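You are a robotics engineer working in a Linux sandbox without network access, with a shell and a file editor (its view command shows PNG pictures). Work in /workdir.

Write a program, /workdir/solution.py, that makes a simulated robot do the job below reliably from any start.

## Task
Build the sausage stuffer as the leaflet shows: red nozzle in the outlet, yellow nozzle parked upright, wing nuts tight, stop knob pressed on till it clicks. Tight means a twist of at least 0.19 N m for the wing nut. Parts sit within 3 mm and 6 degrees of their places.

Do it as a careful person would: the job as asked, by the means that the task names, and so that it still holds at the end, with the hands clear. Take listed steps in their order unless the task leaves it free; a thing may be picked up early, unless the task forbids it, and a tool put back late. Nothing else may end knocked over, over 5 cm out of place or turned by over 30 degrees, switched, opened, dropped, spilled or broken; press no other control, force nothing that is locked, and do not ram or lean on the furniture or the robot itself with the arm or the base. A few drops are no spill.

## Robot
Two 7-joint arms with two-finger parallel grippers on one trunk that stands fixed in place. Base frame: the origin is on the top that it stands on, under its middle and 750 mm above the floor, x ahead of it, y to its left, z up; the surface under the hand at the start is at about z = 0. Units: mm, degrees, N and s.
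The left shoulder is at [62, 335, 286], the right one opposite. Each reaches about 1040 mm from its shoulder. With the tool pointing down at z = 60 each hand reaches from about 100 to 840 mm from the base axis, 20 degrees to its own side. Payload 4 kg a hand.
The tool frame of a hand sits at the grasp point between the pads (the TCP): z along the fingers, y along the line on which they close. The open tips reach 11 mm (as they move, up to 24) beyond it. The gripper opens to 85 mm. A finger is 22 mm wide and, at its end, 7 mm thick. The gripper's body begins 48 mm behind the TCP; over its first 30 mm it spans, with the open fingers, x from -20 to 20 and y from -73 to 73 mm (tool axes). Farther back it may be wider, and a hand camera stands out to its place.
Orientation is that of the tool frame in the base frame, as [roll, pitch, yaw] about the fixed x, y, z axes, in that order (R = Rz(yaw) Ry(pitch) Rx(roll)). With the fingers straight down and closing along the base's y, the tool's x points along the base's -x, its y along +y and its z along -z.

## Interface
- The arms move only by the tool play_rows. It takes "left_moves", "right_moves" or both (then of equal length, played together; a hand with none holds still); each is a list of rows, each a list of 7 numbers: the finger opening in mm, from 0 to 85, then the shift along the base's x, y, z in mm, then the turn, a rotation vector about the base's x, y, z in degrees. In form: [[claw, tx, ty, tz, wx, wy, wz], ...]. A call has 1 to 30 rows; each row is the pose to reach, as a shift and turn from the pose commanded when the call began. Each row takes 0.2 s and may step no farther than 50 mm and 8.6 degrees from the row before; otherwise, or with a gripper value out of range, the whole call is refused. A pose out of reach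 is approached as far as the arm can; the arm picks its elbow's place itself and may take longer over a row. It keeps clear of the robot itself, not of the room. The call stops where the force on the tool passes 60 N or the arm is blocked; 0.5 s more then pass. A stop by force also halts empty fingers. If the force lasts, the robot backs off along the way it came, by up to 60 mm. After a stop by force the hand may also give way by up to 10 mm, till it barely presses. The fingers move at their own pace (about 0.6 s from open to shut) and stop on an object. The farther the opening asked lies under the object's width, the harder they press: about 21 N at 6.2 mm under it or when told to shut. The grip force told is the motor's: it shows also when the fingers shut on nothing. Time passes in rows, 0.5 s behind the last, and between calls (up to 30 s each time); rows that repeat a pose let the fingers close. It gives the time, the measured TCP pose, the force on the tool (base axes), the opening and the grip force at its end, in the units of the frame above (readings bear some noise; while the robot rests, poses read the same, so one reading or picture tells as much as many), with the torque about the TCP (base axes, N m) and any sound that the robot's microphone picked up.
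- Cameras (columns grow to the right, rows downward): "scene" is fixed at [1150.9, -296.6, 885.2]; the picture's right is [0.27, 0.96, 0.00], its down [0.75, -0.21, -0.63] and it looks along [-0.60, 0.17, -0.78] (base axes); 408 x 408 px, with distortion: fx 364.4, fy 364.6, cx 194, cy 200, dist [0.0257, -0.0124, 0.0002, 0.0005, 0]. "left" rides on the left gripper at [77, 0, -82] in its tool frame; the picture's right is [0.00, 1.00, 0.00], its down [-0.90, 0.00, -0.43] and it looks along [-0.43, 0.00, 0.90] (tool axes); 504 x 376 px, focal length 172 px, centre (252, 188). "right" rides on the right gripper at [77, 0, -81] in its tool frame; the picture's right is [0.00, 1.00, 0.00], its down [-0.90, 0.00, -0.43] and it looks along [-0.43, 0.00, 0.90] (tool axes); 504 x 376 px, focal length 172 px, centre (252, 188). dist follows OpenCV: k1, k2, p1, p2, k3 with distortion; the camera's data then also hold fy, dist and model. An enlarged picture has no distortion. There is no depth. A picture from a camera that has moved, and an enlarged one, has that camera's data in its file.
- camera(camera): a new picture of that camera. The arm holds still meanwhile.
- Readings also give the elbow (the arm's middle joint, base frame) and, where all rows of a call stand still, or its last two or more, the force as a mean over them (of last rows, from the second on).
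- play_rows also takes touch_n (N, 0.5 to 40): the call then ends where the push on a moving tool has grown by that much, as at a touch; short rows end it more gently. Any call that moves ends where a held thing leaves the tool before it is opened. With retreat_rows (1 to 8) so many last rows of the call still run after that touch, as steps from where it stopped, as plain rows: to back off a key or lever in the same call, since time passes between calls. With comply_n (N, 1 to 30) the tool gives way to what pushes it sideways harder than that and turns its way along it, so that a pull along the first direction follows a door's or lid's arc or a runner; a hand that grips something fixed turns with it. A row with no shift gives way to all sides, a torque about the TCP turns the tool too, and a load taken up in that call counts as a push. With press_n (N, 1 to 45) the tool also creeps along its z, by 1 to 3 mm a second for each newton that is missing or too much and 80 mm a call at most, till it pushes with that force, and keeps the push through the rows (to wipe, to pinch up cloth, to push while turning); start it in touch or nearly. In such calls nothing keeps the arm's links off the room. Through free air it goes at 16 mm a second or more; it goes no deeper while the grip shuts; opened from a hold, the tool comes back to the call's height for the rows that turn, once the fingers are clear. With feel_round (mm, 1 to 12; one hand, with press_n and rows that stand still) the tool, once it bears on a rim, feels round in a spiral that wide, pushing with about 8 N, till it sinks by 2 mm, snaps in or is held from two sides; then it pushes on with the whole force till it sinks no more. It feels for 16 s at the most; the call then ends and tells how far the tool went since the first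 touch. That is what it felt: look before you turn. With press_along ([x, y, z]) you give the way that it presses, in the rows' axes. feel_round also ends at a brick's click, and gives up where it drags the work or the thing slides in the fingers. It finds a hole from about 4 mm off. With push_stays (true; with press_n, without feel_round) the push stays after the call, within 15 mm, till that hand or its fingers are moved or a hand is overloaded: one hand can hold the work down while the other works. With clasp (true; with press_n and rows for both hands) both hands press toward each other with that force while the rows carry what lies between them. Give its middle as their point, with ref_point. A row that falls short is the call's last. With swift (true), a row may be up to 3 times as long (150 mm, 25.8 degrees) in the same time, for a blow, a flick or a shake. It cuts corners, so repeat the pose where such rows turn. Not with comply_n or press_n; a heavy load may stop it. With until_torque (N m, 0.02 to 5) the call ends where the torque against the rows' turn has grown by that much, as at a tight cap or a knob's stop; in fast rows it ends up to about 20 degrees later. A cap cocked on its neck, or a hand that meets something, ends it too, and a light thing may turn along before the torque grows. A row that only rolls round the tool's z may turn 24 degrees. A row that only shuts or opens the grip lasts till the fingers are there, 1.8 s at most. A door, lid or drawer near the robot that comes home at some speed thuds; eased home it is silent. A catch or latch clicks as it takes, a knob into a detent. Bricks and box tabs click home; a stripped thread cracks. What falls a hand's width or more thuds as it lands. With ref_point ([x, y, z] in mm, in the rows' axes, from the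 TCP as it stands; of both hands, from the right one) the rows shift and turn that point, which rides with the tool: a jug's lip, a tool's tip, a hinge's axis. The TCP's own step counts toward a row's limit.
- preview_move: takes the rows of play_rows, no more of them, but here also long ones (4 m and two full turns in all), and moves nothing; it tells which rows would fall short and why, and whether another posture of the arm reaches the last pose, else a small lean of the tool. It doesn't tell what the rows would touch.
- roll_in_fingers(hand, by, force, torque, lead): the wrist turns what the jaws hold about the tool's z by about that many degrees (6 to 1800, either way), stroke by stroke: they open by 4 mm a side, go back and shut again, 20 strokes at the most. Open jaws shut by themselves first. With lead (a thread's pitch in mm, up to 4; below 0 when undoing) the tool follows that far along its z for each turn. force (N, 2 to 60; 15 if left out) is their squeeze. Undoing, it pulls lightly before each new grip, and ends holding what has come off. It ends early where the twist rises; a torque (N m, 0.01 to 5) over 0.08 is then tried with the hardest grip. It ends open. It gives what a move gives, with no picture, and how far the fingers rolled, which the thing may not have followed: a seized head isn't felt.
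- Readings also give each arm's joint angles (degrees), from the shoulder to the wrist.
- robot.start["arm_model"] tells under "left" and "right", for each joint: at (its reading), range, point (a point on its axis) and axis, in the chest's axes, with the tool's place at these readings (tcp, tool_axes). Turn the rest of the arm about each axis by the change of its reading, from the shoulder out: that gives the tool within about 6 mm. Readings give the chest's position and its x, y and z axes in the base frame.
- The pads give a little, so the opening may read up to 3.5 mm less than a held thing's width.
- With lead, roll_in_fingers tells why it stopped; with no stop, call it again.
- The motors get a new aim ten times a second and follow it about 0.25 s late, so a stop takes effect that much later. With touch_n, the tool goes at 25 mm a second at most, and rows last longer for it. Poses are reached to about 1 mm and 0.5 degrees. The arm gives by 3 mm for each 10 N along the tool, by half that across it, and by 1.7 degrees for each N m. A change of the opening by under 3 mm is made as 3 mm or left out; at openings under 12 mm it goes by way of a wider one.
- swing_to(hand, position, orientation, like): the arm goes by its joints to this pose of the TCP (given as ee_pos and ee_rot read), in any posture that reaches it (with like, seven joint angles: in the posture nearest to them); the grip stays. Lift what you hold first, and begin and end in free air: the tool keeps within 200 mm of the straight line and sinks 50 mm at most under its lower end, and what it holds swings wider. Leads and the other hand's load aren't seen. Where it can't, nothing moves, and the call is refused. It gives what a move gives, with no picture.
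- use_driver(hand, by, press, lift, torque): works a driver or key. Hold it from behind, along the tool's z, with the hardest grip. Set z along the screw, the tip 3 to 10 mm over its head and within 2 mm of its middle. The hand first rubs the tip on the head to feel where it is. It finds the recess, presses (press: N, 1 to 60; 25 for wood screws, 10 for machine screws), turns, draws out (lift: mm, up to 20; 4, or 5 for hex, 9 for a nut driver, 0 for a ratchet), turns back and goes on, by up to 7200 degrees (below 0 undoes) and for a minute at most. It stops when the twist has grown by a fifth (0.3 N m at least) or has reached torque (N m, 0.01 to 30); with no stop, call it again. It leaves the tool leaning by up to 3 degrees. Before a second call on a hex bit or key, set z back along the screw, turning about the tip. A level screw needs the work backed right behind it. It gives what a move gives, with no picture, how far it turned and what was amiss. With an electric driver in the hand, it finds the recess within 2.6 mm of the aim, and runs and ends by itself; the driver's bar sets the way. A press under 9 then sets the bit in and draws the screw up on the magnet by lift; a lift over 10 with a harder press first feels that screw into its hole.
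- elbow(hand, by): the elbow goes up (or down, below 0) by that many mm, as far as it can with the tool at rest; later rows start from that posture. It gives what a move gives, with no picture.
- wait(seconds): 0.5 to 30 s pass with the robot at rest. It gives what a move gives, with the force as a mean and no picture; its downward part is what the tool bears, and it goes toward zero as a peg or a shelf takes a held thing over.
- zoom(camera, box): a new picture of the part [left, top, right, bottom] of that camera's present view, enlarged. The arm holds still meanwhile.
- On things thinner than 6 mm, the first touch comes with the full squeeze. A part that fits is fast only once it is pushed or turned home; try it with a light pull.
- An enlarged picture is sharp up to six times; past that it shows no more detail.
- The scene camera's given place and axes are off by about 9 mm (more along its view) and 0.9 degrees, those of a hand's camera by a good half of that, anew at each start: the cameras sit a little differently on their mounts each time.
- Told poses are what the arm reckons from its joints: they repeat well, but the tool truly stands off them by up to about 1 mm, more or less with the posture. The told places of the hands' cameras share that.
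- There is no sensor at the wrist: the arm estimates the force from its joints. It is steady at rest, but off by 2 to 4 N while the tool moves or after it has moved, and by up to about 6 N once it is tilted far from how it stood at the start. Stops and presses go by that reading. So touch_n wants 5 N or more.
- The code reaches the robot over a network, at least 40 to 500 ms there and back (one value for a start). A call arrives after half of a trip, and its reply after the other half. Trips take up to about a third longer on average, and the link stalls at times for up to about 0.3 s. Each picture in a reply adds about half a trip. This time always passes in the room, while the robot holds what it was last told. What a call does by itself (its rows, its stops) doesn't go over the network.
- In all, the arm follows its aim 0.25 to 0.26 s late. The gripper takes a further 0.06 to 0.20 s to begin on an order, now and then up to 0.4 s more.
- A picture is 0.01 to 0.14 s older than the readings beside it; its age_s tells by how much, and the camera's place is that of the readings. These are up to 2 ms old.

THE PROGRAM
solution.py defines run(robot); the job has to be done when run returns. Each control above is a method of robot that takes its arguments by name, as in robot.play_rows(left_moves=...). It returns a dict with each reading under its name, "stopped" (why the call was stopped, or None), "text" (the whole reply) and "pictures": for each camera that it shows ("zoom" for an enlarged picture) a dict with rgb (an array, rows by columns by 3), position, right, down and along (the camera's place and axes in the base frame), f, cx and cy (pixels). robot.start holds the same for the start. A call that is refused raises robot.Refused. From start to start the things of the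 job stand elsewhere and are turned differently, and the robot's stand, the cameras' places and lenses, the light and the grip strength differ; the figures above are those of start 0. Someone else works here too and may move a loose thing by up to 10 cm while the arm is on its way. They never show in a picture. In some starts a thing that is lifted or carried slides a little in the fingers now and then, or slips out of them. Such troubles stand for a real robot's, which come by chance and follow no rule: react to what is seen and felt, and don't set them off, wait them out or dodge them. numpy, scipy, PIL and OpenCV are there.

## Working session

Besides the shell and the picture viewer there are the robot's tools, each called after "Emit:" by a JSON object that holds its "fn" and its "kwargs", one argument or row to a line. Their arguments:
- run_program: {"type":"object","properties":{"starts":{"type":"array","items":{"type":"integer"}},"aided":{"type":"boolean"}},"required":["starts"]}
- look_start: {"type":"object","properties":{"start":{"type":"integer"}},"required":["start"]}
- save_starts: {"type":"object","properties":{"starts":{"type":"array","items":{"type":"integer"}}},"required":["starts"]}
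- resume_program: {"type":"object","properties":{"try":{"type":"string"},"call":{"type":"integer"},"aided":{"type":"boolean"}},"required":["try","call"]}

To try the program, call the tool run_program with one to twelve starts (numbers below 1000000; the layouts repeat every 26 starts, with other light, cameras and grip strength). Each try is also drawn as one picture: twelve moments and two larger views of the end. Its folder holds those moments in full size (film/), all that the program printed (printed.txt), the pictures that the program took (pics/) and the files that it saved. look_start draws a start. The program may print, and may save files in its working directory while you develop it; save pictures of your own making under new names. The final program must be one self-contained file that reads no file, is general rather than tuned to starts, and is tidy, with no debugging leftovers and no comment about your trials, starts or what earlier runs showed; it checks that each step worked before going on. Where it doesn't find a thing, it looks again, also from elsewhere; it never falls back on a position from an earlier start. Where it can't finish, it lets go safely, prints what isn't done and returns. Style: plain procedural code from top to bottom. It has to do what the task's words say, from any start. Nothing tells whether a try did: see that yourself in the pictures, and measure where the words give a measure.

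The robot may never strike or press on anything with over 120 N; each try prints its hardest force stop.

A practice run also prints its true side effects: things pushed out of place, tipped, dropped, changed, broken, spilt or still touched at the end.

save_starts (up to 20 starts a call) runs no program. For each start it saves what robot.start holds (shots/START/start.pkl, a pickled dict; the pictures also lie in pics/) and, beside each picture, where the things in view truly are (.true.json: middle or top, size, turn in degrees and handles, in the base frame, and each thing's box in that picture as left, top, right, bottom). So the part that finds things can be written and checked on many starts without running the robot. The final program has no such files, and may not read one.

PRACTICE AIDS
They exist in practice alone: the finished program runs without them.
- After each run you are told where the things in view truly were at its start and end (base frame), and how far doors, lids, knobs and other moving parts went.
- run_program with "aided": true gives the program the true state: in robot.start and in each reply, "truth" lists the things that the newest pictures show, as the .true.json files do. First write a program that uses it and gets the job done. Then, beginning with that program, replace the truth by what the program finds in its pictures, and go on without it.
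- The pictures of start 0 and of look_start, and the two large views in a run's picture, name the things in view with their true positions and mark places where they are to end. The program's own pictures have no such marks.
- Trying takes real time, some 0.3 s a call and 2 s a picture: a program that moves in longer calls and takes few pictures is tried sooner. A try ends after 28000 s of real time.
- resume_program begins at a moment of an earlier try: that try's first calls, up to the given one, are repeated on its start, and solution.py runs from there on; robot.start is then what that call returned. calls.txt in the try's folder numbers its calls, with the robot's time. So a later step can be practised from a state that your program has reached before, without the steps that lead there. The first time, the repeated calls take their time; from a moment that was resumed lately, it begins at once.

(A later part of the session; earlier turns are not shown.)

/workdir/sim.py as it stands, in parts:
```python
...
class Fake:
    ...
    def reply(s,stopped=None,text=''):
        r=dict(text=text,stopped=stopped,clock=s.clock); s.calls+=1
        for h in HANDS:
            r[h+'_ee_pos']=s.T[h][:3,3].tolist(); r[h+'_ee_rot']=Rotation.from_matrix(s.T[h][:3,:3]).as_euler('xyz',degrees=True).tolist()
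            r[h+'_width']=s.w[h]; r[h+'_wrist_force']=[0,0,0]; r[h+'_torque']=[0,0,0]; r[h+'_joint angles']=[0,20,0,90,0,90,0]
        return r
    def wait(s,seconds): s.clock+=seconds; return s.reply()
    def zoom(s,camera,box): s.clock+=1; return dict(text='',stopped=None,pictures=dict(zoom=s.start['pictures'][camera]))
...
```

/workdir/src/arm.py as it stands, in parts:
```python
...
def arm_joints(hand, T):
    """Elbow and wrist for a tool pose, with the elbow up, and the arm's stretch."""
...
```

```bash
cd /workdir && cat src/arm.py
```

```text
# ---------------------------------------------------------------- talking to the robot

STATE = {
    "robot": None,
    "reading": None,  # the robot's last reply
    "heard": [],  # the sounds that it told of
    "mount": {},  # for each hand, its camera's place, focal length, centre and picture size
    "opening": {"left": 85.0, "right": 85.0},  # what the fingers were last told
    "aimed": {},  # the poses that the tools were last told
    "active": None,  # the hand that is not parked
    "last seen": {},  # the parts that are to be looked for at once, each with its last place if it has one
    "moves": 0,  # how often the present part has been dealt with
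    "slack": 0.0,  # by how much a grip on the present part may cut into the room that the hand keeps
}
SHOULDERS = {"left": np.array([62.0, 332, 286]), "right": np.array([62.0, -332, 286])}
UPPER_ARM, FOREARM, HAND_LENGTH = 420.8, 314.3, 309.5
EMPTY = 1.0  # fingers that shut to less than this hold nothing
GRAZE = 0.8  # by so much the finger tips may bear on the board or the table
TRUNK = [tube(0, 50, 0, 30), tube(0, 22, 0, 900)] + [tube(0, 52, 0, 420, shift(*at[:2])) for at in SHOULDERS.values()]


class Trouble(Exception):
    """A step went wrong; the text says what was seen or felt."""


class Hopeless(Exception):
    """The job can't be finished."""


def ask(name, **arguments):
    """Calls one of the robot's controls and keeps its readings."""
    try:
        reply = getattr(STATE["robot"], name)(**arguments)
    except STATE["robot"].Refused as refusal:
        raise Trouble(f"{name} was refused: {refusal}")
    if "left_ee_pos" in reply:
        STATE["reading"] = reply
    STATE["heard"] += [line for line in reply["text"].splitlines() if line.startswith("heard")]
    return reply


def tool(hand):
    T = shift(*STATE["reading"][hand + "_ee_pos"])
    T[:3, :3] = Rotation.from_euler("xyz", STATE["reading"][hand + "_ee_rot"], degrees=True).as_matrix()
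    return T


def tools():
    return {hand: tool(hand) for hand in HANDS}


def width(hand):
    return STATE["reading"][hand + "_width"]


def load(hand):
    """The thing that a hand holds, if any."""
    return next((thing for thing in WORLD.values() if thing["hand"] == hand), None)


def as_picture(camera, shot):
    """A picture with its camera's data, how the hands stood, and room for the maps that are made from it."""
    told = shift(*shot["position"])
    u, _, v = np.linalg.svd(np.column_stack([shot["right"], shot["down"], shot["along"]]))
    told[:3, :3] = u @ v
    return dict(camera=camera, rgb=np.asarray(shot["rgb"]), told=told, pose=told @ CAMERAS[camera]["pose"], f=shot["f"],
                centre=np.array([shot["cx"], shot["cy"]]) - 0.5, tools=tools(),
                widths={hand: width(hand) for hand in HANDS}, blurred={}, edges={}, colours={})


def look(hand, point, radius):
    """An enlarged picture, by a hand's camera, of what lies within radius of a base point."""
    mount, f, centre, whole = STATE["mount"][hand]
    local = apply(inv(tool(hand) @ mount @ CAMERAS[hand]["pose"]), point)
    depth = max(local[2], 30)
    wanted = radius * f / depth * np.hypot(1, norm(local[:2]) / depth)
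    half = np.clip(wanted, whole[1] / 12, whole[1] / 2) * whole / whole[1]
    pixel = np.clip(local[:2] / depth * f + centre, half, whole - half)
    frame = [int(round(value)) for value in np.r_[pixel - half, pixel + half]]
    return as_picture(hand, ask("zoom", camera=hand, box=frame)["pictures"]["zoom"])


def aimed(hand):
    """The pose that the hand is told to hold, from which rows are counted."""
    return STATE["aimed"].setdefault(hand, tool(hand))


def play(hand, poses, opening=None, **options):
    """Plays tool poses as rows, with one finger opening or one for each. Tells whether all of them were played."""
    openings = np.broadcast_to(STATE["opening"][hand] if opening is None else np.clip(opening, 0, 85), len(poses))
    for first in range(0, len(poses), 30):
        chunk, now = poses[first:first + 30], aimed(hand)
        rows = [[float(value) for value in (claw, *(T - now)[:3, 3], *rotvec(T @ inv(now)))]
                for claw, T in zip(openings[first:], chunk)]
        reply = ask("play_rows", **{hand + "_moves": rows}, **options)
        whole = not reply["stopped"] and "out of reach" not in reply["text"]
        STATE["opening"][hand] = rows[-1][0]
        STATE["aimed"][hand] = chunk[-1] if whole and "press_n" not in options else tool(hand)
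        if load(hand) and (width(hand) < EMPTY or "left the" in (reply["stopped"] or "")):
            raise Trouble("it slipped out of the fingers")
        if not whole:
            return False
    return True


def trust_reading(hand):
    """In free air the hand is where it is told to be, but for a scatter that is averaged out."""
    far = norm((tool(hand) - aimed(hand))[:3, 3]) > 1.4
    STATE["aimed"][hand] = straight(aimed(hand), tool(hand))(0.8 if far else 0.3)


def set_fingers(hand, opening):
    play(hand, [aimed(hand)] * 2, opening)


def rolled(T, angle, step=22):
    """Rows that turn a tool pose about its own z."""
    count = int(np.ceil(abs(angle) / step))
    return [T @ turn(z=angle * k / count) for k in range(1, count + 1)]


# ---------------------------------------------------------------- where an arm can go

def pointing_down(camera_side):
    """Tool axes with the fingers straight down and the camera toward the heading camera_side."""
    return turn(z=camera_side) @ turn(x=180)


def arm_joints(hand, T):
    """Elbow and wrist for a tool pose, with the elbow up, and the arm's stretch."""
    wrist = T[:3, 3] - HAND_LENGTH * T[:3, 2]
    way = wrist - SHOULDERS[hand]
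    stretch = norm(way)
    along = np.clip((UPPER_ARM ** 2 + stretch ** 2 - FOREARM ** 2) / (2 * stretch), 0, UPPER_ARM)
    up = unit(Z - way * way[2] / stretch ** 2)
    return SHOULDERS[hand] + way / stretch * along + up * np.sqrt(UPPER_ARM ** 2 - along ** 2), wrist, stretch


def strains(hand, T):
    """How near a tool pose takes the arm to each of its limits: 0 is easy, over 1 is out of reach."""
    elbow, wrist, stretch = arm_joints(hand, T)
    bend = angle_between(wrist - elbow, T[:3, 2])
    hinge = np.cross(wrist - elbow, T[:3, 2])
    roll = abs(heading([-T[:3, 1] @ hinge, T[:3, 0] @ hinge]))
    sideways = abs(heading(wrist - SHOULDERS[hand]))
    return np.maximum([(stretch - 660) / 66, (360 - stretch) / 90, (260 - norm((wrist - SHOULDERS[hand])[:2])) / 90,
                       (bend - 90) / 22, (30 - bend) / 20, max((roll - 110) / 50, roll / 400), (sideways - 90) / 25], 0)


def strain(hand, T):
    return strains(hand, T).max()


def clearances(hand, poses, opening, skip=(), carried=None):
    """How far the hand, its arm and what it carries stay from each thing, at these tool poses."""
    points = hand_points(round(opening))
    if carried:
        points = np.vstack([points, np.insert(apply(carried["pose"], skin(carried["kind"], 6)[0]), 3, 0, axis=1)])
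    cloud = [np.column_stack([apply(T, points[:, :3]), points[:, 3]]) for T in poses]
    for elbow, wrist, _ in (arm_joints(hand, T) for T in poses):
        bones = np.vstack([np.linspace(SHOULDERS[hand], elbow, 9)[3:], np.linspace(elbow, wrist, 8)])
        cloud.append(np.insert(bones, 3, 65, axis=1))
    cloud = np.concatenate(cloud)
    places, room = cloud[:, :3], cloud[:, 3]
    reach = room + 25
    found = [(places[:, 2] - room).min() + GRAZE, 25.0]
    low = places[:, 2] - reach < 280
    near = (norm(places[:, :2] - [40, 0]) < 450) & (places[:, 0] - reach < 115)
    near &= (room < 65) | (norm(places - SHOULDERS[hand]) > 280)
    if near.any():
        found[1] = (distance(TRUNK, places[near]) - room[near]).min()
    places, room, reach = places[low], room[low], reach[low]
    for thing in WORLD.values():
        if not thing["hand"] and not any(thing is other for other in skip):
            ends = corners(thing["shape"], thing["pose"])
            near = places[:, 2] - reach < ends[:, 2].max()
            near[near] = (np.abs(places[near, :2] - (ends.max(0) + ends.min(0))[:2] / 2) - reach[near, None]
                          < np.ptp(ends, axis=0)[:2] / 2).all(1)
            if near.any():
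                gaps = distance(thing["shape"], apply(inv(thing["pose"]), places[near])) - room[near]
                found.append(gaps.min() + GRAZE * (thing["kind"] == "board"))
    return np.minimum(found, 25)


# ---------------------------------------------------------------- paths

def straight(A, B):
    """The straight way from one pose to another, as a function of the share gone."""
    spin = rotvec(B @ inv(A))
    return lambda s: shift(*(B - A)[:3, 3] * s) @ about(A[:3, 3], turn(*spin * s)) @ A


def swung(hand, A, B):
    """A way from one pose to another that keeps off the shoulder and doesn't wind the wrist past its stop."""
    def split(T):
        lean = tip_onto(-Z, T[:3, 2])
        side = heading(arm_joints(hand, T)[1] - SHOULDERS[hand])
        return np.r_[T[:3, 3], rotvec(lean), side + wrap(heading((inv(lean) @ T)[:3, 0]) - side)]

    def join(s):
        state = a + (b - a) * s
        outward = (state[:3] - SHOULDERS[hand]) * [1, 1, 0]
        place = state[:3] + unit(outward) * max(least - norm(outward), 0)
        return shift(*place) @ turn(*state[3:6]) @ pointing_down(state[6])

    a, b = split(A), split(B)
    least = min(300, *(norm((T[:3, 3] - SHOULDERS[hand])[:2]) for T in (A, B)))
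    return join


def extent(way):
    """Length in mm and turn in degrees of a way."""
    poses = [way(s) for s in np.linspace(0, 1, 7)]
    steps = [(norm((B - A)[:3, 3]), norm(rotvec(B @ inv(A)))) for A, B in zip(poses, poses[1:])]
    return np.max(steps, axis=0) * 6


def spaced(way, step, spin=7.5):
    """Evenly spaced poses along a way, at most step mm and spin degrees apart."""
    count = max(1, int(np.ceil((extent(way) / [step, spin]).max())))
    return [way(k / count) for k in range(1, count + 1)]


def eased(way, step=44):
    """Rows along a way that start and end gently."""
    need = (extent(way) / [step, 7.4]).max()
    if need < 0.005:
        return []
    for count in range(1, 200):
        speeds = np.minimum(np.minimum(np.arange(1, count + 1), np.arange(count, 0, -1)) / 3, 1)
        if speeds.sum() >= need:
            return [way(s) for s in np.cumsum(speeds) / speeds.sum()]


def raised(hand, T, height):
    """The pose over T at least at that height, moved toward or off the shoulder till the arm reaches it."""
    T = shift(z=max(height - T[2, 3], 0)) @ T
    inward = unit((SHOULDERS[hand] - arm_joints(hand, T)[1]) * [1, 1, 0])
    pulls = (shift(*inward * k * way) @ T for k in range(0, 300, 10) for way in (1, -1))
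    return next((pose for pose in pulls if strain(hand, pose) < 0.9), T)


def route(hand, goal):
    """The lowest clear way to a tool pose, if any: up, across and down, with a step aside at either end if need be."""
    start, carried = aimed(hand), load(hand)
    opening = width(hand) if carried else STATE["opening"][hand]

    def clear(poses):
        return clearances(hand, poses, opening, carried=carried).min()

    def open_above(T, need):
        """A pose near T from which the way up is clear."""
        steps = [np.zeros(3)] + [-T[:3, 2] * back for back in (60, 130, 220)]
        steps += [apply(turn(z=side), [reach, 0, 10]) for reach in (25, 55, 90) for side in range(0, 360, 45)]
        best = (-1e9, T)
        for pose in (shift(*step) @ T for step in steps):
            if best[0] < need and strain(hand, pose) <= max(1, strain(hand, T)):
                poses = spaced(straight(T, pose), 12) + spaced(straight(pose, raised(hand, pose, 290)), 18)
                best = max(best, (clear(poses), pose), key=lambda option: option[0])
        return best[1]

    need_up, need_down = (min(clear([T]) - 1.5, 6) for T in (start, goal))
    best = (-1e9, None)
    for aside in (False, True):
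        first, last = (open_above(start, need_up), open_above(goal, need_down)) if aside else (start, goal)
        for height in np.arange(min(first[2, 3], last[2, 3]), 520, 25):
            A, B = (raised(hand, T, height) if height > T[2, 3] else T for T in (first, last))
            ways = (straight(start, first), straight(first, A), swung(hand, A, B),
                    straight(B, last), straight(last, goal))
            leave, up, across, down, enter = (spaced(way, 18, 10) for way in ways)
            excess = max(strain(hand, T) for T in up + across + down) - max(1.05, strain(hand, start))
            if excess > 0.3:
                continue
            need = 20 if norm((B - A)[:3, 3]) > 40 or extent(ways[2])[1] > 20 else min(need_up, need_down)
            spare = clear(across[::4]) - need
            if spare > -19:
                ends = 3 * min(clear(leave + up) - need_up, clear(down + enter) - need_down)
                spare = min(clear(across) - need, ends, -40 * excess)
            if spare >= 0:
                return ways
            if spare > best[0]:
                best = spare, ways
    return best[1] if best[0] > -14 else None


def raise_elbow(hand):
    """The elbow drifts aside and down as the wrist turns; this brings it back up, where the paths expect it."""
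    if norm(STATE["reading"][hand + "_elbow"] - arm_joints(hand, tool(hand))[0]) > 80:
        a = np.array(STATE["reading"][hand + "_elbow"]), STATE["reading"]["clock"], tool(hand)  # dev
        ask("elbow", hand=hand, by=250)
        note('elbow', hand, a[0], np.array(STATE["reading"][hand + "_elbow"]), arm_joints(hand, tool(hand))[0], STATE["reading"]["clock"] - a[1], (tool(hand) - a[2])[:3, 3], np.array(STATE["reading"][hand + "_joint angles"]).round())  # dev


def follow(hand, ways):
    """Takes a hand along some ways through free air."""
    if not ways:
        raise Trouble(f"the {hand} hand has no clear way")
    legs = [eased(way, 34 if load(hand) else 44) for way in ways]
    whole = sum(legs, [])
    for rows in filter(None, [whole] if len(whole) < 23 else legs):
        raise_elbow(hand)
        if not play(hand, rows + rows[-1:]):
            break
    if STATE["reading"]["stopped"]:
        raise Trouble(f"the {hand} hand was stopped on its way: {STATE['reading']['stopped']}")
    trust_reading(hand)


def parked(hand):
    """The pose, high and off to its own side, at which a hand waits."""
    side = 1 if hand == "left" else -1
    return shift(380, 610 * side, 400) @ pointing_down(30 * side)


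def awkward(hand):
    """Whether an arm has drifted far from its plain posture."""
    joints = STATE["reading"][hand + "_joint angles"]
    return abs(joints[0]) > 130 or joints[1] < -15 or abs(joints[2]) > 100 or abs(joints[6]) > 172


def swing_home(hand):
    """Lifts a hand and swings the arm into its plain posture at its parking place. Tells whether it found a way."""
    glide(hand, raised(hand, aimed(hand), 400), 40)
    T = parked(hand)
    try:
        ask("swing_to", hand=hand, position=T[:3, 3].tolist(), like=[0, 15, 0, 80, 0, 85, 0],
            orientation=Rotation.from_matrix(T[:3, :3]).as_euler("xyz", degrees=True).tolist())
    except Trouble:
        note('swing refused', hand)  # dev
        return False
    STATE["aimed"][hand] = tool(hand)
    return True


def unwind(hand):
    """Gets an arm out of a cramped posture, as far as that can be done.

    If it can't rise, its wrist is first turned back; if it can't swing from where it is, it is led aside first."""
    for stuck in (False, True):
        if stuck and tool(hand)[2, 3] < 340:
            wound = STATE["reading"][hand + "_joint angles"][6] * (1 if hand == "left" else -1)
            play(hand, rolled(aimed(hand), -wound / 3, 7))
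        if tool(hand)[2, 3] < 340:
            follow(hand, route(hand, raised(hand, aimed(hand), 400)))
    if not swing_home(hand):
        follow(hand, route(hand, parked(hand)))
        swing_home(hand)


def park(hand):
    STATE["active"] = hand
    travel(hand, parked(hand))
    STATE["active"] = None


def travel(hand, goal):
    """Takes a hand through free air to a pose; the other hand is parked first."""
    if STATE["active"] not in (None, hand):
        park(STATE["active"])
    STATE["active"] = hand
    raise_elbow(hand)
    for attempt in range(4):
        if attempt == 2 or (attempt == 0 and awkward(hand)):
            unwind(hand)
        follow(hand, route(hand, goal) or route(hand, parked(hand)))
        if norm((tool(hand) - goal)[:3, 3]) < 4 and norm(rotvec(tool(hand) @ inv(goal))) < 2:
            return
    raise Trouble(f"the {hand} hand fell short of its aim")


def glide(hand, goal, step=25):
    """A short straight move through free air."""
    if play(hand, eased(straight(aimed(hand), goal), step) + [goal]):
        trust_reading(hand)


def creep(hand, goal, step, push):
    """A slow straight move that ends early where the force on the tool grows by push. Tells whether it arrived."""
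    for _ in range(4):
        before = tool(hand)
        if play(hand, spaced(straight(aimed(hand), goal), step, 3), touch_n=push):
            return True
        if norm((tool(hand) - before)[:3, 3]) < 0.6:
            break
    return False
```

```bash
cd /workdir && python3 - <<'E'
s=open('sim.py').read()
s=s.replace("r[h+'_joint angles']=[0,20,0,90,0,90,0]","r[h+'_joint angles']=[0,20,0,90,0,90,0]; r[h+'_elbow']=arm_joints(h,s.T[h])[0].tolist()")
s=s.replace("    def wait(s,seconds)","    def elbow(s,hand,by): s.clock+=2; return s.reply()\n    def wait(s,seconds)")
open('sim.py','w').write(s)
E
(./dry.sh > /tmp/dry_out.txt 2>&1 &) ; cat src/job.py
```

```text
# ---------------------------------------------------------------- the steps of the leaflet

def step(seat, way, stop, beyond, *stations):
    """How a part goes to its seat, all in the bed's frame.

    It comes from the direction way, and the hand brings it to stop mm from the seat, pushing beyond mm further.
    Each station on the way is (mm from the seat, the thing that it is lined up with, the point looked at, a radius)."""
    return dict(seat=seat, way=way, stop=stop, beyond=beyond, stations=stations)


def rod_steps(kind, height, stop, beyond):
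    """The steps for a pair of parts that go onto the two rods."""
    return {f"{kind} {k}": step(shift(0, y, height), Z, stop, beyond, (ROD_TOP + 5 - height, "bed", (0, y, 204), 30))
            for k, y in ((1, ROD_Y), (2, -ROD_Y))}


STEPS = {
    "gasket": step(shift(z=49), Z, 14.5, 0, (22.5, "bed", (0, 0, 62), 55)),
    "barrel": step(shift(z=55), Z, 0, 2, (15, "bed", (0, 0, 100), 85)),
    "piston": step(shift(z=62.2), Z, 0, 2, (121, "barrel", (0, 0, 215), 75)),
    "head": step(shift(z=169.2), Z, 0, 2, (84, "piston", (0, 0, 240), 85), (31, "bed", (0, 0, 200), 90)),
    **rod_steps("washer", 185.2, 4.5, 0),
    **rod_steps("nut", 189.7, 7.5, 2),
    "knob": step(shift(z=235), Z, 1.3, 2, (17, "piston", (0, 0, 250), 35)),
    "crank": step(shift(-54, 0, 203.2) @ turn(y=-90) @ turn(z=180), -X, 0, 2, (38, "head", (-90, 0, 195), 60)),
    "red nozzle": step(shift(OUTLET_X - 25.2, 0, OUTLET_Z) @ ALONG_X, X, 0, 3, (32, "bed", (105, 0, 35), 55)),
    "fork": step(shift(92.8, 0, 14), Z, 0, 2, (42, "bed", (92, 0, 60), 50)),
    "yellow nozzle": step(shift(72.5, -60.2, 14.3), Z, 0, 2, (20, "bed", (72, -60, 50), 55)),
}
PUSHED_AT = {  # the parts that may need a last push, and where they get it, in their own frames
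    "knob": (0, 0, 28), "crank": (-4, 0, 30.2), "red nozzle": (0, 0, 115), "fork": (0, 0, 70),
    "yellow nozzle": (0, 0, 115)}
NUTS = ("nut 1", "nut 2")
PITCH = 1.4  # of the rods' thread


def seat_of(name):
    """The pose in which a part is to end."""
    return WORLD["bed"]["pose"] @ STEPS[name]["seat"]


def way_of(name):
    """The direction from which a part comes to its seat."""
    return WORLD["bed"]["pose"][:3, :3] @ STEPS[name]["way"]


def depth_of(name):
    """How far a part is from its seat along its way."""
    return (placed(WORLD[name], tools()) - seat_of(name))[:3, 3] @ way_of(name)


def approach(name):
    """The (cost, pose) goals at which the hand may let go of a part, and the shift from them to its first station."""
    stop, first = STEPS[name]["stop"], STEPS[name]["stations"][0][0]
    spins = [(0, spin) for spin in (SPINS if name in NUTS else symmetries(kind_of(name)))]
    if name == "crank":
        spins = [(angle / 15, turn(z=side * angle)) for angle in range(0, 100, 10) for side in (-1, 1)]
    goals = [(cost, shift(*way_of(name) * stop) @ seat_of(name) @ spin) for cost, spin in spins]
    return goals, way_of(name) * (first - stop)


# ---------------------------------------------------------------- taking and setting down

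def confirm(name, hand, reach):
    """Corrects the pose of a part that lies about by a close look at it. Gives the correction."""
    thing = WORLD[name]
    before = thing["pose"]
    pics = [look(hand, middle(thing), size(thing) + reach)]
    sure = settle(thing, pics, reach)
    if thing["kind"] in ROUND:
        thing["pose"] = spun_like(thing["pose"], before[:3, 0])
    note('confirm', name, p6(inv(before) @ thing['pose']), sure, inbed(thing['pose'])); shot(pics[0], [thing], 'confirm')  # dev
    if sure < 0.55:
        thing["pose"] = before
        forget(name)
        raise Trouble("it is not where it was seen")
    return inv(before) @ thing["pose"]


def take(name, plan):
    """Picks a part up as planned. Tells whether it lay as the plan had it."""
    thing, hand, grip = WORLD[name], plan["hand"], plan["grip"]
    thing["pose"] = plan["pick"]
    STATE["opening"][hand] = grip["opening"]
    note('take', name, hand, 'cost', plan['cost'], 'span', grip['span'], 'lean', angle_between((thing['pose'] @ grip['pose'])[:3, 2], -Z))  # dev
    travel(hand, thing["pose"] @ grip["pose"] @ shift(z=-50))
    off = confirm(name, hand, 12)
    if norm(off[:3, 3]) > 3 or norm(rotvec(off)) > 5:
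        return False
    goal = thing["pose"] @ grip["pose"]
    glide(hand, goal @ shift(z=-33))
    if not creep(hand, goal, 4, 10) and norm((tool(hand) - goal)[:3, 3]) > 3.5:
        raise Trouble("the open fingers met something")
    confirm(name, hand, 3)
    goal = thing["pose"] @ grip["pose"]
    if norm((tool(hand) - goal)[:3, 3]) > 0.6:
        glide(hand, goal)
    off = inv(tool(hand)) @ goal
    set_fingers(hand, 0)
    note('width', width(hand), 'off', p6(off), 'F', force(hand))  # dev
    if thing["kind"] == "nut" and grip["span"] > 30 > width(hand):
        grip = dict(span=width(hand), pose=inv(rolled_up(thing)) @ goal)
    if not max(grip["span"] - 3.5, EMPTY) < width(hand) < grip["span"] + 2.5:
        thing["doubtful"] = True
        raise Trouble(f"the fingers shut to {width(hand):.0f} mm on it, not to {plan['grip']['span']:.0f}")
    out = way_out(name)
    thing.update(hand=hand, pose=shift(off[0, 3], 0, off[2, 3]) @ inv(grip["pose"]), misfits=0)
    for key in ("seat", "done", "tamps"):
        thing.pop(key, None)
    glide(hand, shift(*out) @ aimed(hand), 10)
    return True


def check_grip(thing):
    """Looks how a part sits in the fingers. Gives that as a grip."""
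    hand, before = thing["hand"], thing["pose"]
    pics = [look(hand, middle(thing), size(thing) + 12)]
    sure = settle_held(thing, pics)
    note('held', thing['kind'], (thing['pose'] - before)[:3, 3], rotvec(thing['pose'] @ inv(before)), sure); shot(pics[0], [thing], 'held')  # dev
    if sure < 0.35:
        thing["pose"] = before
        raise Trouble("it does not show in the fingers as it was taken")
    return grip_on(thing)


def grip_on(thing):
    """How a held thing sits in the fingers, as a grip."""
    return dict(pose=inv(thing["pose"]), span=width(thing["hand"]))


def let_go(thing):
    """Opens the fingers and draws the hand back."""
    hand = thing["hand"]
    thing.update(hand=None, pose=placed(thing, tools()))
    STATE["aimed"][hand] = tool(hand)
    set_fingers(hand, width(hand) + 11)
    glide(hand, aimed(hand) @ shift(z=-45), 16)


def set_down(name, goals):
    """Sets a held part down on the board. If no goal can be reached, it is let go as upright as can be."""
    thing, hand, put = WORLD[name], WORLD[name]["hand"], None
    for _ in range(3):
        before = thing["pose"]
        pics = [look(hand, middle(thing), size(thing) + 12)]
        settle_held(thing, pics)
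        sure = match(thing, pics)  # dev
        note('held', thing['kind'], (thing['pose'] - before)[:3, 3], rotvec(thing['pose'] @ inv(before)), sure); shot(pics[0], [thing], 'held')  # dev
        if put and norm((thing["pose"] - before)[:3, 3]) < 2.5 and norm(rotvec(thing["pose"] @ inv(before))) < 4:
            break
        exact = best_put(hand, thing, grip_on(thing), goals, 25 * Z, 2)
        puts = (best_put(hand, thing, grip_on(thing), others, 25 * Z, 2) for others in leaning_goals(thing))
        put = exact or next(filter(None, puts), None)
        if not put:
            raise Trouble("there is no place to set it down")
        travel(hand, shift(z=25) @ put[1] @ inv(thing["pose"]))
    glide(hand, shift(z=8) @ put[1] @ inv(thing["pose"]))
    creep(hand, shift(z=-5) @ put[1] @ inv(thing["pose"]), 2, 8)
    note('set down', name, inbed(placed(thing, tools())), inbed(put[1]), 'tilt', angle_between(put[1][:3, 2], Z), 'lean', angle_between(tool(hand)[:3, 2], -Z))  # dev
    let_go(thing)
    thing["pose"] = shift(z=floor_under(middle(thing)) - lowest(thing["kind"], thing["pose"])) @ thing["pose"]
    thing["doubtful"] = not exact


def way_out(name):
    """The shift that frees a part from its holder or from the stuffer."""
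    return way_of(name) * (STEPS[name]["stations"][0][0] + 10 - depth_of(name)) if "seat" in WORLD[name] else 30 * Z


def fetch(name):
    """Stands a part up at a free spot, or lays it so that this can be done next. Tells whether a grip was free."""
    thing = WORLD[name]
    allowed, goals = all_grips(thing), rest_goals(thing, RESTS[thing["kind"]][:1])
    lying = [(cost + 6, T) for cost, T in rest_goals(thing, [shift(*-thing["pose"][:3, 3]) @ facing_up(thing)])]
    plan = choose(thing, allowed, goals + lying if thing["kind"] in SMALL else goals, 25 * Z)
    if not plan and thing["kind"] not in SMALL:
        handy = [(hand, grip) for hand, grip in product(HANDS, allowed) if best_put(hand, thing, grip, goals, 25 * Z)]
        goals = []
        for cost, T in lying:
            laid = dict(thing, pose=shift(z=-3.3) @ T)
            goals.append((cost if any(best_pick(hand, laid, grip) for hand, grip in handy) else cost + 20, T))
        plan = choose(thing, allowed, goals, 25 * Z)
    if plan and take(name, plan):
        set_down(name, goals)
    return bool(plan)


def nearest_loose(name, points):
    """The gap from some points to the nearest other part that lies about, and that part."""
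    return min(((distance(other["shape"], apply(inv(other["pose"]), points)).min(), key) for key, other in WORLD.items()
                if key in STEPS and key != name and "seat" not in other), default=(1e9, None))


def in_the_way(name):
    """The loose part, if any, that leaves this one or the hand that holds it no room at its place."""
    thing, (goals, back) = WORLD[name], approach(name)
    poses = [shift(*(back + 22 * way_of(name)) * share) @ seat_of(name) for share in (0, 0.5, 1)]
    gap, nearest = nearest_loose(name, np.concatenate([apply(T, skin(thing["kind"], 6)[0]) for T in poses]))
    puts = (best_put(hand, thing, grip, goals, back) for grip, hand in product(GRIPS[thing["kind"]], HANDS))
    return nearest if gap < 8 or (gap < 90 and not any(puts)) else None


def pick_up(name):
    """Takes a part so that it can go to its place. Where it can't, room is made first, or the part is fetched."""
    first = in_the_way(name)
    plan = None if first else choose(WORLD[name], GRIPS[kind_of(name)], *approach(name))
    first = first or name
    if plan:
        take(name, plan)
    elif not fetch(first):
        gap, neighbour = nearest_loose(first, apply(WORLD[first]["pose"], skin(kind_of(first), 6)[0]))
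        if gap > 45 or (neighbour == "fork" and STATE["slack"] < 3) or not fetch(neighbour):
            WORLD[first]["doubtful"] = True
            STATE["slack"] = min(STATE["slack"] + 1.5, 4.5)
            raise Trouble(f"no grip on the {kind_of(first)} is free")


# ---------------------------------------------------------------- putting a part in its place

def line_up(name, goal, station):
    """Holds a part in line with its seat at a station, by pictures that show both. The goal is in the bed's frame."""
    thing, (clear, onto, focus, radius) = WORLD[name], station
    hand, target = thing["hand"], WORLD[onto]
    for looks in range(5):
        bed, way = WORLD["bed"]["pose"], way_of(name)
        astray = apply(target["seat"] @ inv(STEPS[onto]["seat"]), focus) - focus if onto in STEPS else np.zeros(3)
        wanted = shift(*bed[:3, :3] @ astray + way * (clear - STEPS[name]["stop"])) @ bed @ goal
        if looks and thing["kind"] in ANY_SPIN:
            wanted = spun_like(wanted, placed(thing, tools())[:3, 0])
        T = wanted @ inv(thing["pose"])
        miss, tilt = (placed(thing, tools()) - wanted)[:3, 3], norm(rotvec(tool(hand) @ inv(T)))
        note('  miss', miss, tilt)  # dev
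        if looks and norm(np.cross(miss, way)) < 0.25 + 0.1 * looks and tilt < 0.7:
            return
        glide(hand, T, 12)
        pics = [look(hand, apply(bed, focus), radius)]
        a, b = thing["pose"], target["pose"]  # dev
        settle_held(thing, pics)
        sure = match(thing, pics)  # dev
        fit([([target], [0.7, 0.7, 0.25, 0.01, 0.01, 0.25 if radius > 80 else 0.03])], pics, (1.0, 0.6, 0.35, 0.2))
        target["seat"] = inv(WORLD["bed"]["pose"]) @ target["pose"]
        follow_bed()
        note('line', name, 'held', (thing['pose'] - a)[:3, 3], rotvec(thing['pose'] @ inv(a)), sure, onto, (target['pose'] - b)[:3, 3], match(target, pics))  # dev
        shot(pics[0], [thing, target], 'line')  # dev


def slide(name, depth, beyond):
    """Moves a held part along its way to a depth; where it bears on a rim before that, it feels for the opening."""
    hand, way = WORLD[name]["hand"], way_of(name)
    for feeling in (False, True):
        if feeling:
            play(hand, [aimed(hand)] * 2, press_n=8, feel_round=4, press_along=(-way).tolist())
        rest = depth_of(name) - depth
        creep(hand, shift(*-way * (rest + beyond)) @ aimed(hand), 2 if rest < 50 else 3.5, 10)
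        note('slide', name, 'short', depth_of(name) - depth, 'F', force(hand), 'w', width(hand))  # dev
        if depth_of(name) - depth < 2.2:
            return
    raise Trouble(f"it stopped {depth_of(name) - depth:.0f} mm short of its place")


def put_on(name):
    """Brings a held part to its place, lets go, and looks whether it is there."""
    thing, stations = WORLD[name], STEPS[name]["stations"]
    hand = thing["hand"]
    thing["misfits"] += 1
    for arrived in (False, True):
        grip = check_grip(thing) if arrived else grip_on(thing)
        goals, back = approach(name)
        goals = [(cost + arrived * norm(rotvec(T @ inv(placed(thing, tools())))) / 10, T) for cost, T in goals]
        put = best_put(hand, thing, grip, goals, back, 2)
        if not put:
            thing["misfits"] += 2
            raise Trouble("it can't go to its place as it sits in the fingers")
        goal = put[1]
        if name in NUTS:
            goal = spun_like(goal, (pointing_down(heading(goal[:3, 3] - SHOULDERS[hand]) + 90) @ thing["pose"])[:3, 0])
        ahead = shift(*back + 22 * way_of(name)) @ goal @ inv(thing["pose"])
        if not arrived or norm(rotvec(ahead @ inv(tool(hand)))) > 20:
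            arrive(hand, ahead)
    goal = inv(WORLD["bed"]["pose"]) @ goal
    try:
        for station, following in zip(stations, stations[1:] + (None,)):
            line_up(name, goal, station)
            slide(name, *((following[0], 0) if following else (STEPS[name]["stop"], STEPS[name]["beyond"])))
    except Trouble:
        if width(hand) > EMPTY:
            glide(hand, shift(*way_of(name) * (stations[0][0] + 10 - depth_of(name))) @ tool(hand), 8)
        raise
    if name in NUTS:
        play(hand, rolled(aimed(hand), 180), press_n=4)
        thing.update(hand=None, pose=placed(thing, tools()))
        wind_back(name, hand)
        return
    if name == "knob":
        thing["clicked"] = press_home(hand, -Z, 24, 24)
    let_go(thing)
    inspect(name, hand)


def press_home(hand, way, farthest, push):
    """Pushes along a way with up to push newtons. Tells whether a click was heard."""
    STATE["heard"].clear()
    creep(hand, shift(*way * farthest) @ aimed(hand), 1.5 if push > 15 else 0.8, push)
    return any("snap" in sound or "click" in sound for sound in STATE["heard"])


def tamp(name, push):
    """Pushes a part home along its way with shut fingers: from above with their tips, else with their narrow side."""
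    thing, way = WORLD[name], way_of(name)
    upright = way[2] > 0.5
    thing["tamps"] = thing.get("tamps", 0) + 1

    def touching(side):
        point = apply(thing["pose"], PUSHED_AT[name]) + way * (4 if upright else 15)
        return shift(*point) @ pointing_down(side) @ shift(z=-tip_reach(0))

    sides = range(0, 360, 30) if upright else (heading(way), heading(-way))
    options = [(pose_cost(hand, [touching(side)], 0), hand, side) for hand in HANDS for side in sides]
    best = best_of((cost + (hand != STATE["active"]), hand, side) for cost, hand, side in options if cost is not None)
    if not best:
        raise Trouble("no hand gets at it to push it home")
    _, hand, side = best
    STATE["opening"][hand] = 40
    arrive(hand, shift(z=30) @ touching(side))
    play(hand, [aimed(hand)] * 2, 0)
    glide(hand, touching(side), 10)
    clicked = press_home(hand, -way, push if name == "knob" else 4 + depth_of(name) + 1.5, push)
    note('tamp', name, 'F', force(hand), 'short', (tool(hand) - touching(side))[:3, 3] @ way + 4 + depth_of(name))  # dev
    glide(hand, touching(side), 10)
    glide(hand, shift(z=30) @ touching(side))
    set_fingers(hand, 60)
    inspect(name, hand)
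    return clicked


# ---------------------------------------------------------------- looking whether a part is in its place

def misplacement(name):
    """How far, in mm and degrees, a part is from its seat."""
    thing = WORLD[name]
    seats = [seat_of(name) @ spin for spin in symmetries(thing["kind"])]
    seat = min(seats, key=lambda T: norm(rotvec(inv(T) @ thing["pose"])))
    if thing["kind"] in ANY_SPIN:
        seat = spun_like(seat, thing["pose"][:3, 0])
    off, points = inv(seat) @ thing["pose"], [np.zeros(3), np.mean(bounds(thing), axis=0)]
    return norm(apply(off, points) - points).min(), norm(rotvec(off))


def needs_push(name):
    """Whether a part is in line with its seat and short of it, or, if it is the knob, has not clicked yet."""
    thing = WORLD[name]
    if name not in PUSHED_AT or "seat" not in thing or thing.get("tamps", 0) > 2:
        return False
    gap, tilt = misplacement(name)
    if gap > 18 or tilt > 8 or gap - depth_of(name) > 3:
        return False
    if name == "knob":
        return not thing.get("clicked")
    return depth_of(name) > (1.5 if name == "crank" and "tamps" not in thing else 2.4)


def fit_on_way(name, pics):
    """Fits a part that should be at its seat, or on the way there, to pictures. Gives the match."""
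    thing, way, seat = WORLD[name], way_of(name), seat_of(name)
    options, last = [], thing["pose"]
    starts = [(0.04, spun_like(seat, last[:3, 0]) if thing["kind"] in ANY_SPIN else seat, 3, 3), (0.0, last, 16, 3)]
    if name == "crank":
        starts += [(0.0, seat @ turn(z=angle), 10, 20) for angle in (-80, -40, 0, 40, 80)]
    for bonus, thing["pose"], reach, swing in starts:
        if not options or best_fit(thing, pics, options) < 0.9:
            narrow_down(thing, pics, reach, (way,), None, way, swing if name == "crank" else 0)
            fit([([thing], [1.2, 1.2, 1.2, 1.5, 1.5, 1.5])], pics, (1.2, 0.7, 0.4, 0.25))
            options.append((bonus, thing["pose"]))
    return best_fit(thing, pics, options)


def inspect(name, hand):
    """Looks, if need be from several sides, where a part has come to sit, and marks it as done if that is its place."""
    thing, pics = WORLD[name], []
    for looks in range(3):
        point = apply(seat_of(name), np.mean(bounds(thing), axis=0))
        if looks:
            hand, T = best_view(point, pics)
            arrive(hand, T)
        pics.append(look(hand, point, size(thing) + 14))
        sure = fit_on_way(name, pics[-1:] if looks < 2 else pics[1:])
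        thing["seat"] = inv(WORLD["bed"]["pose"]) @ thing["pose"]
        gap, tilt = misplacement(name)
        note('inspect', name, sure, 'gap', gap, 'tilt', tilt, inbed(thing['pose'])); shot(pics[-1], [thing], 'inspect')  # dev
        thing["done"] = sure > 0.6 and gap < 2.9 and tilt < 5
        if thing["done"] or (sure > 0.8 and (looks or needs_push(name))):
            break
    if sure < 0.45:
        forget(name)
        raise Trouble("it does not show where it was put")
    if not thing["done"] and not needs_push(name):
        raise Trouble(f"it sits {gap:.1f} mm and {tilt:.0f} degrees off its place")


def fell_into_place(name):
    """Looks whether a part that was lost near its place has dropped into it."""
    thing = WORLD[name] = new_thing(kind_of(name), seat_of(name))
    try:
        pics = near_views(thing)
        there = fit_on_way(name, pics) > 0.7 and colour_contrast(thing, pics) > 0.1
        note('in place?', name, match(thing, pics), colour_contrast(thing, pics), inbed(thing['pose'])); [shot(pic, [thing], 'place') for pic in pics]  # dev
    finally:
        del WORLD[name]
    if there:
        WORLD[name] = thing
        inspect(name, STATE["active"])
    return there


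def look_for(name):
    """Looks for a part whose place is not known. Tells whether it was found."""
    last, not_at = STATE["last seen"].pop(name, None), []
    near_place = last is not None and name not in NUTS and norm((last - seat_of(name)[:3, 3])[:2]) < 110
    for k, pics in enumerate(search_views(last)):
        if search(name, pics, not_at) or (k == 0 and near_place and fell_into_place(name)):
            return True
    return False


# ---------------------------------------------------------------- the wing nuts

def see_nut(name, hand):
    """Looks how high a nut is on its rod and where its wings point."""
    nut = WORLD[name]
    nut["seat"] = inv(WORLD["bed"]["pose"]) @ nut["pose"]
    for reach, swing in ((3, 40), (4, 90), (10, 90)):
        if swing == 90:
            nut["seat"][:2, 3] = STEPS[name]["seat"][:2, 3]
            arrive(hand, aimed(hand))
        pics = [look(hand, middle(nut), 25 + reach)]
        narrow_down(nut, pics, reach, (Z, tool(hand)[:3, 1]), None, Z, swing)
        fit([([nut], [0.6, 0.6, 1, 0.3, 0.3, 3])], pics, (0.8, 0.4, 0.25, 0.15))
        sure = match(nut, pics)
        note('nut', name, inbed(nut['pose']), sure)  # dev
        if sure < 0.8: shot(pics[0], [nut], 'nut')  # dev
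        if sure > 0.75 and norm((nut["pose"] - seat_of(name))[:2, 3]) < 1.8:
            break
    nut["pose"] = shift(*nut["pose"][:3, 3]) @ turn(z=heading(nut["pose"][:3, 0]))
    nut["seat"] = inv(WORLD["bed"]["pose"]) @ nut["pose"]
    if sure < 0.5 and colour_contrast(nut, pics) < 0.15:
        forget(name)
        raise Trouble("it does not show on its rod")


def nut_grip(name, hand):
    """The tool pose that takes a nut between its wings with the wrist wound back, and the turn that is then at hand."""
    T = WORLD[name]["pose"]
    outward = heading(T[:3, 3] - SHOULDERS[hand])
    wound = (heading(T[:3, 1]) - outward + 50) % 180 - 50
    return shift(*T[:3, 3] + Z * (4 + tip_reach(18))) @ pointing_down(outward + wound), min(wound + 100, 180)


def wind_back(name, hand):
    """Brings the open fingers over a nut, wound back for the next stroke, and looks at it from there."""
    grip = nut_grip(name, hand)[0]
    outward = heading(grip[:3, 3] - SHOULDERS[hand])
    above = shift(z=max(grip[2, 3] + 16 - aimed(hand)[2, 3], 0)) @ aimed(hand)
    back = wrap(heading(above[:3, 0]) - outward) - wrap(heading(grip[:3, 0]) - outward)
    play(hand, [aimed(hand), above] + rolled(above, back) + [shift(z=16) @ grip] * 2, 46)
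    STATE["aimed"][hand] = tool(hand)
    see_nut(name, hand)


def reach_nut(name):
    """Brings a hand over a nut on its rod, unless it is there. Gives that hand."""
    active = STATE["active"]
    hand = min(HANDS, key=lambda hand: max(strain(hand, nut_grip(name, hand)[0]), 0.9) + 0.01 * (hand != active))
    if norm((tool(hand) - shift(z=16) @ nut_grip(name, hand)[0])[:3, 3]) > 8:
        STATE["opening"][hand] = 46
        travel(hand, shift(z=30) @ nut_grip(name, hand)[0])
        wind_back(name, hand)
    if norm(rotvec(tool(hand) @ inv(nut_grip(name, hand)[0]))) > 45:
        wind_back(name, hand)
    return hand


def stroke(name, step):
    """Takes a nut and turns it, by step degrees a row. Gives its advance and whether its twist held the hand up."""
    nut, hand = WORLD[name], reach_nut(name)
    grip, angle = nut_grip(name, hand)
    rows = spaced(straight(aimed(hand), shift(z=14) @ grip), 10) + [shift(z=5) @ grip, grip, grip, grip]
    if not play(hand, rows, [46] * (len(rows) - 1) + [0]) or not 15 < width(hand) < 20.5:
        raise Trouble(f"the fingers did not get round it; they stand at {width(hand):.0f} mm")
    start, before = tool(hand), heading(nut["pose"][:3, 0])
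    pressed = dict(press_n=4) if depth_of(name) > 6 else {}
    held_up = not play(hand, rolled(grip, angle, step), until_torque=0.6, **pressed)
    note('rolled', 'F', force(hand), 'moved', (tool(hand) - start)[:3, 3], 'T', STATE['reading'][hand + '_torque'])  # dev
    turned = -heading((tool(hand) @ inv(start))[:3, 0]) % 360
    turned = max(turned - 360 * (turned > 300) - 20 * held_up, 0)
    nut["pose"] = shift(z=-turned / 360 * PITCH) @ nut["pose"] @ turn(z=-turned)
    wind_back(name, hand)
    advance = turned + wrap(2 * (before - turned - heading(nut["pose"][:3, 0]))) / 2
    note('stroke', name, 'turned', turned, 'advance', advance, held_up, 'depth', depth_of(name))  # dev
    return advance, held_up


def run_down(name):
    """Screws a nut down its rod till it is near its washer."""
    depths = [depth_of(name)]
    while depths[-1] > 0.3:
        held_up = stroke(name, 22 if depths[-1] > 1.5 else 10)[1]
        depths.append(depth_of(name))
        if held_up and depths[-1] < 2.4:
            break
        if len(depths) > 5 and depths[-6] - depths[-1] < 1:
            raise Trouble(f"it turns no further down its rod, {depths[-1]:.1f} mm over its place")
    WORLD[name]["done"] = True


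def tighten():
    """Tightens the nuts in turn, till each holds the hand up at once."""
    for name in NUTS:
        mount(name)
    firm = 0
    for name in NUTS[::-1] * 8:
        advance, held_up = stroke(name, 6)
        firm = firm + 1 if held_up and advance < 45 and depth_of(name) < 2.4 else 0
        if firm == 2:
            return True
    raise Trouble("the wing nuts do not get tight")


# ---------------------------------------------------------------- the job

def recover():
    """Takes stock after a mishap, and draws an empty hand back from whatever it is at."""
    ask("wait", seconds=0.5)
    for hand in HANDS:
        STATE["aimed"][hand] = tool(hand)
        thing = load(hand)
        if thing and width(hand) < EMPTY:
            forget(next(name for name in WORLD if WORLD[name] is thing))
        if hand == STATE["active"] and not load(hand):
            if STATE["opening"][hand] == 0:
                set_fingers(hand, width(hand) + 14)
            if clearances(hand, [tool(hand)], width(hand)).min() < 12:
                glide(hand, aimed(hand) @ shift(z=-40), 16)


def keep_at(what, action, tries):
    """Repeats an action till it tells that it is through; after a mishap it goes on from how things then stand."""
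    for _ in range(tries):
        try:
            while not action():
                pass
            return
        except Trouble as trouble:
            print(f"{what}: {trouble}")
            recover()
    raise Hopeless(f"gave up on the {what}")


def advance(name):
    """Does what is next for a part. Tells whether it is in its place."""
    thing = WORLD.get(name)
    STATE["moves"] += 1
    if STATE["moves"] > 12:
        STATE["moves"] = 0
        raise Trouble("there is no headway with it")
    held, doubtful = (next((key for key in WORLD if WORLD[key].get(mark)), None) for mark in ("hand", "doubtful"))
    if held == name and thing["misfits"] < 3:
        put_on(name)
    elif held:
        set_down(held, rest_goals(WORLD[held], RESTS[kind_of(held)][:3]))
    elif doubtful:
        look_closer(doubtful)
    elif STATE["last seen"]:
        look_for(next(iter(STATE["last seen"])))
    elif not thing:
        if not look_for(name):
            raise Hopeless(f"the {kind_of(name)} is nowhere to be seen")
    elif needs_push(name):
        thing["clicked"] = tamp(name, 22 + 3 * thing.get("tamps", 0) if name == "knob" else 9)
    elif thing.get("done"):
        return True
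    elif name in NUTS and "seat" in thing:
        run_down(name)
    else:
        pick_up(name)
    return False


def mount(name):
    """Gets a part into its place."""
    STATE.update(moves=0, slack=0.0)
    keep_at(name, lambda: advance(name), 8)


def clear_hands():
    """Sets down what is still held and parks both hands."""
    for name in [name for name in WORLD if WORLD[name]["hand"]]:
        set_down(name, rest_goals(WORLD[name], RESTS[kind_of(name)]))
    if STATE["active"]:
        park(STATE["active"])
    return True


def run(robot):
    """Finds the parts, puts them on in the leaflet's order, and takes the hands clear."""
    to_do = list(STEPS)
    to_do.insert(to_do.index("knob"), "tightening")
    try:
        wake(robot)
        keep_at("survey", lambda: explore() or True, 3)
        while to_do:
            if to_do[0] == "tightening":
                keep_at("tightening", tighten, 3)
            else:
                mount(to_do[0])
            to_do.pop(0)
    except (Trouble, Hopeless) as trouble:
        print(f"Stopped: {trouble}. Not done: {', '.join(to_do)}.")
    try:
        keep_at("last move", clear_hands, 3)
    except (Trouble, Hopeless) as trouble:
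        print(f"The hands are not clear: {trouble}.")
```

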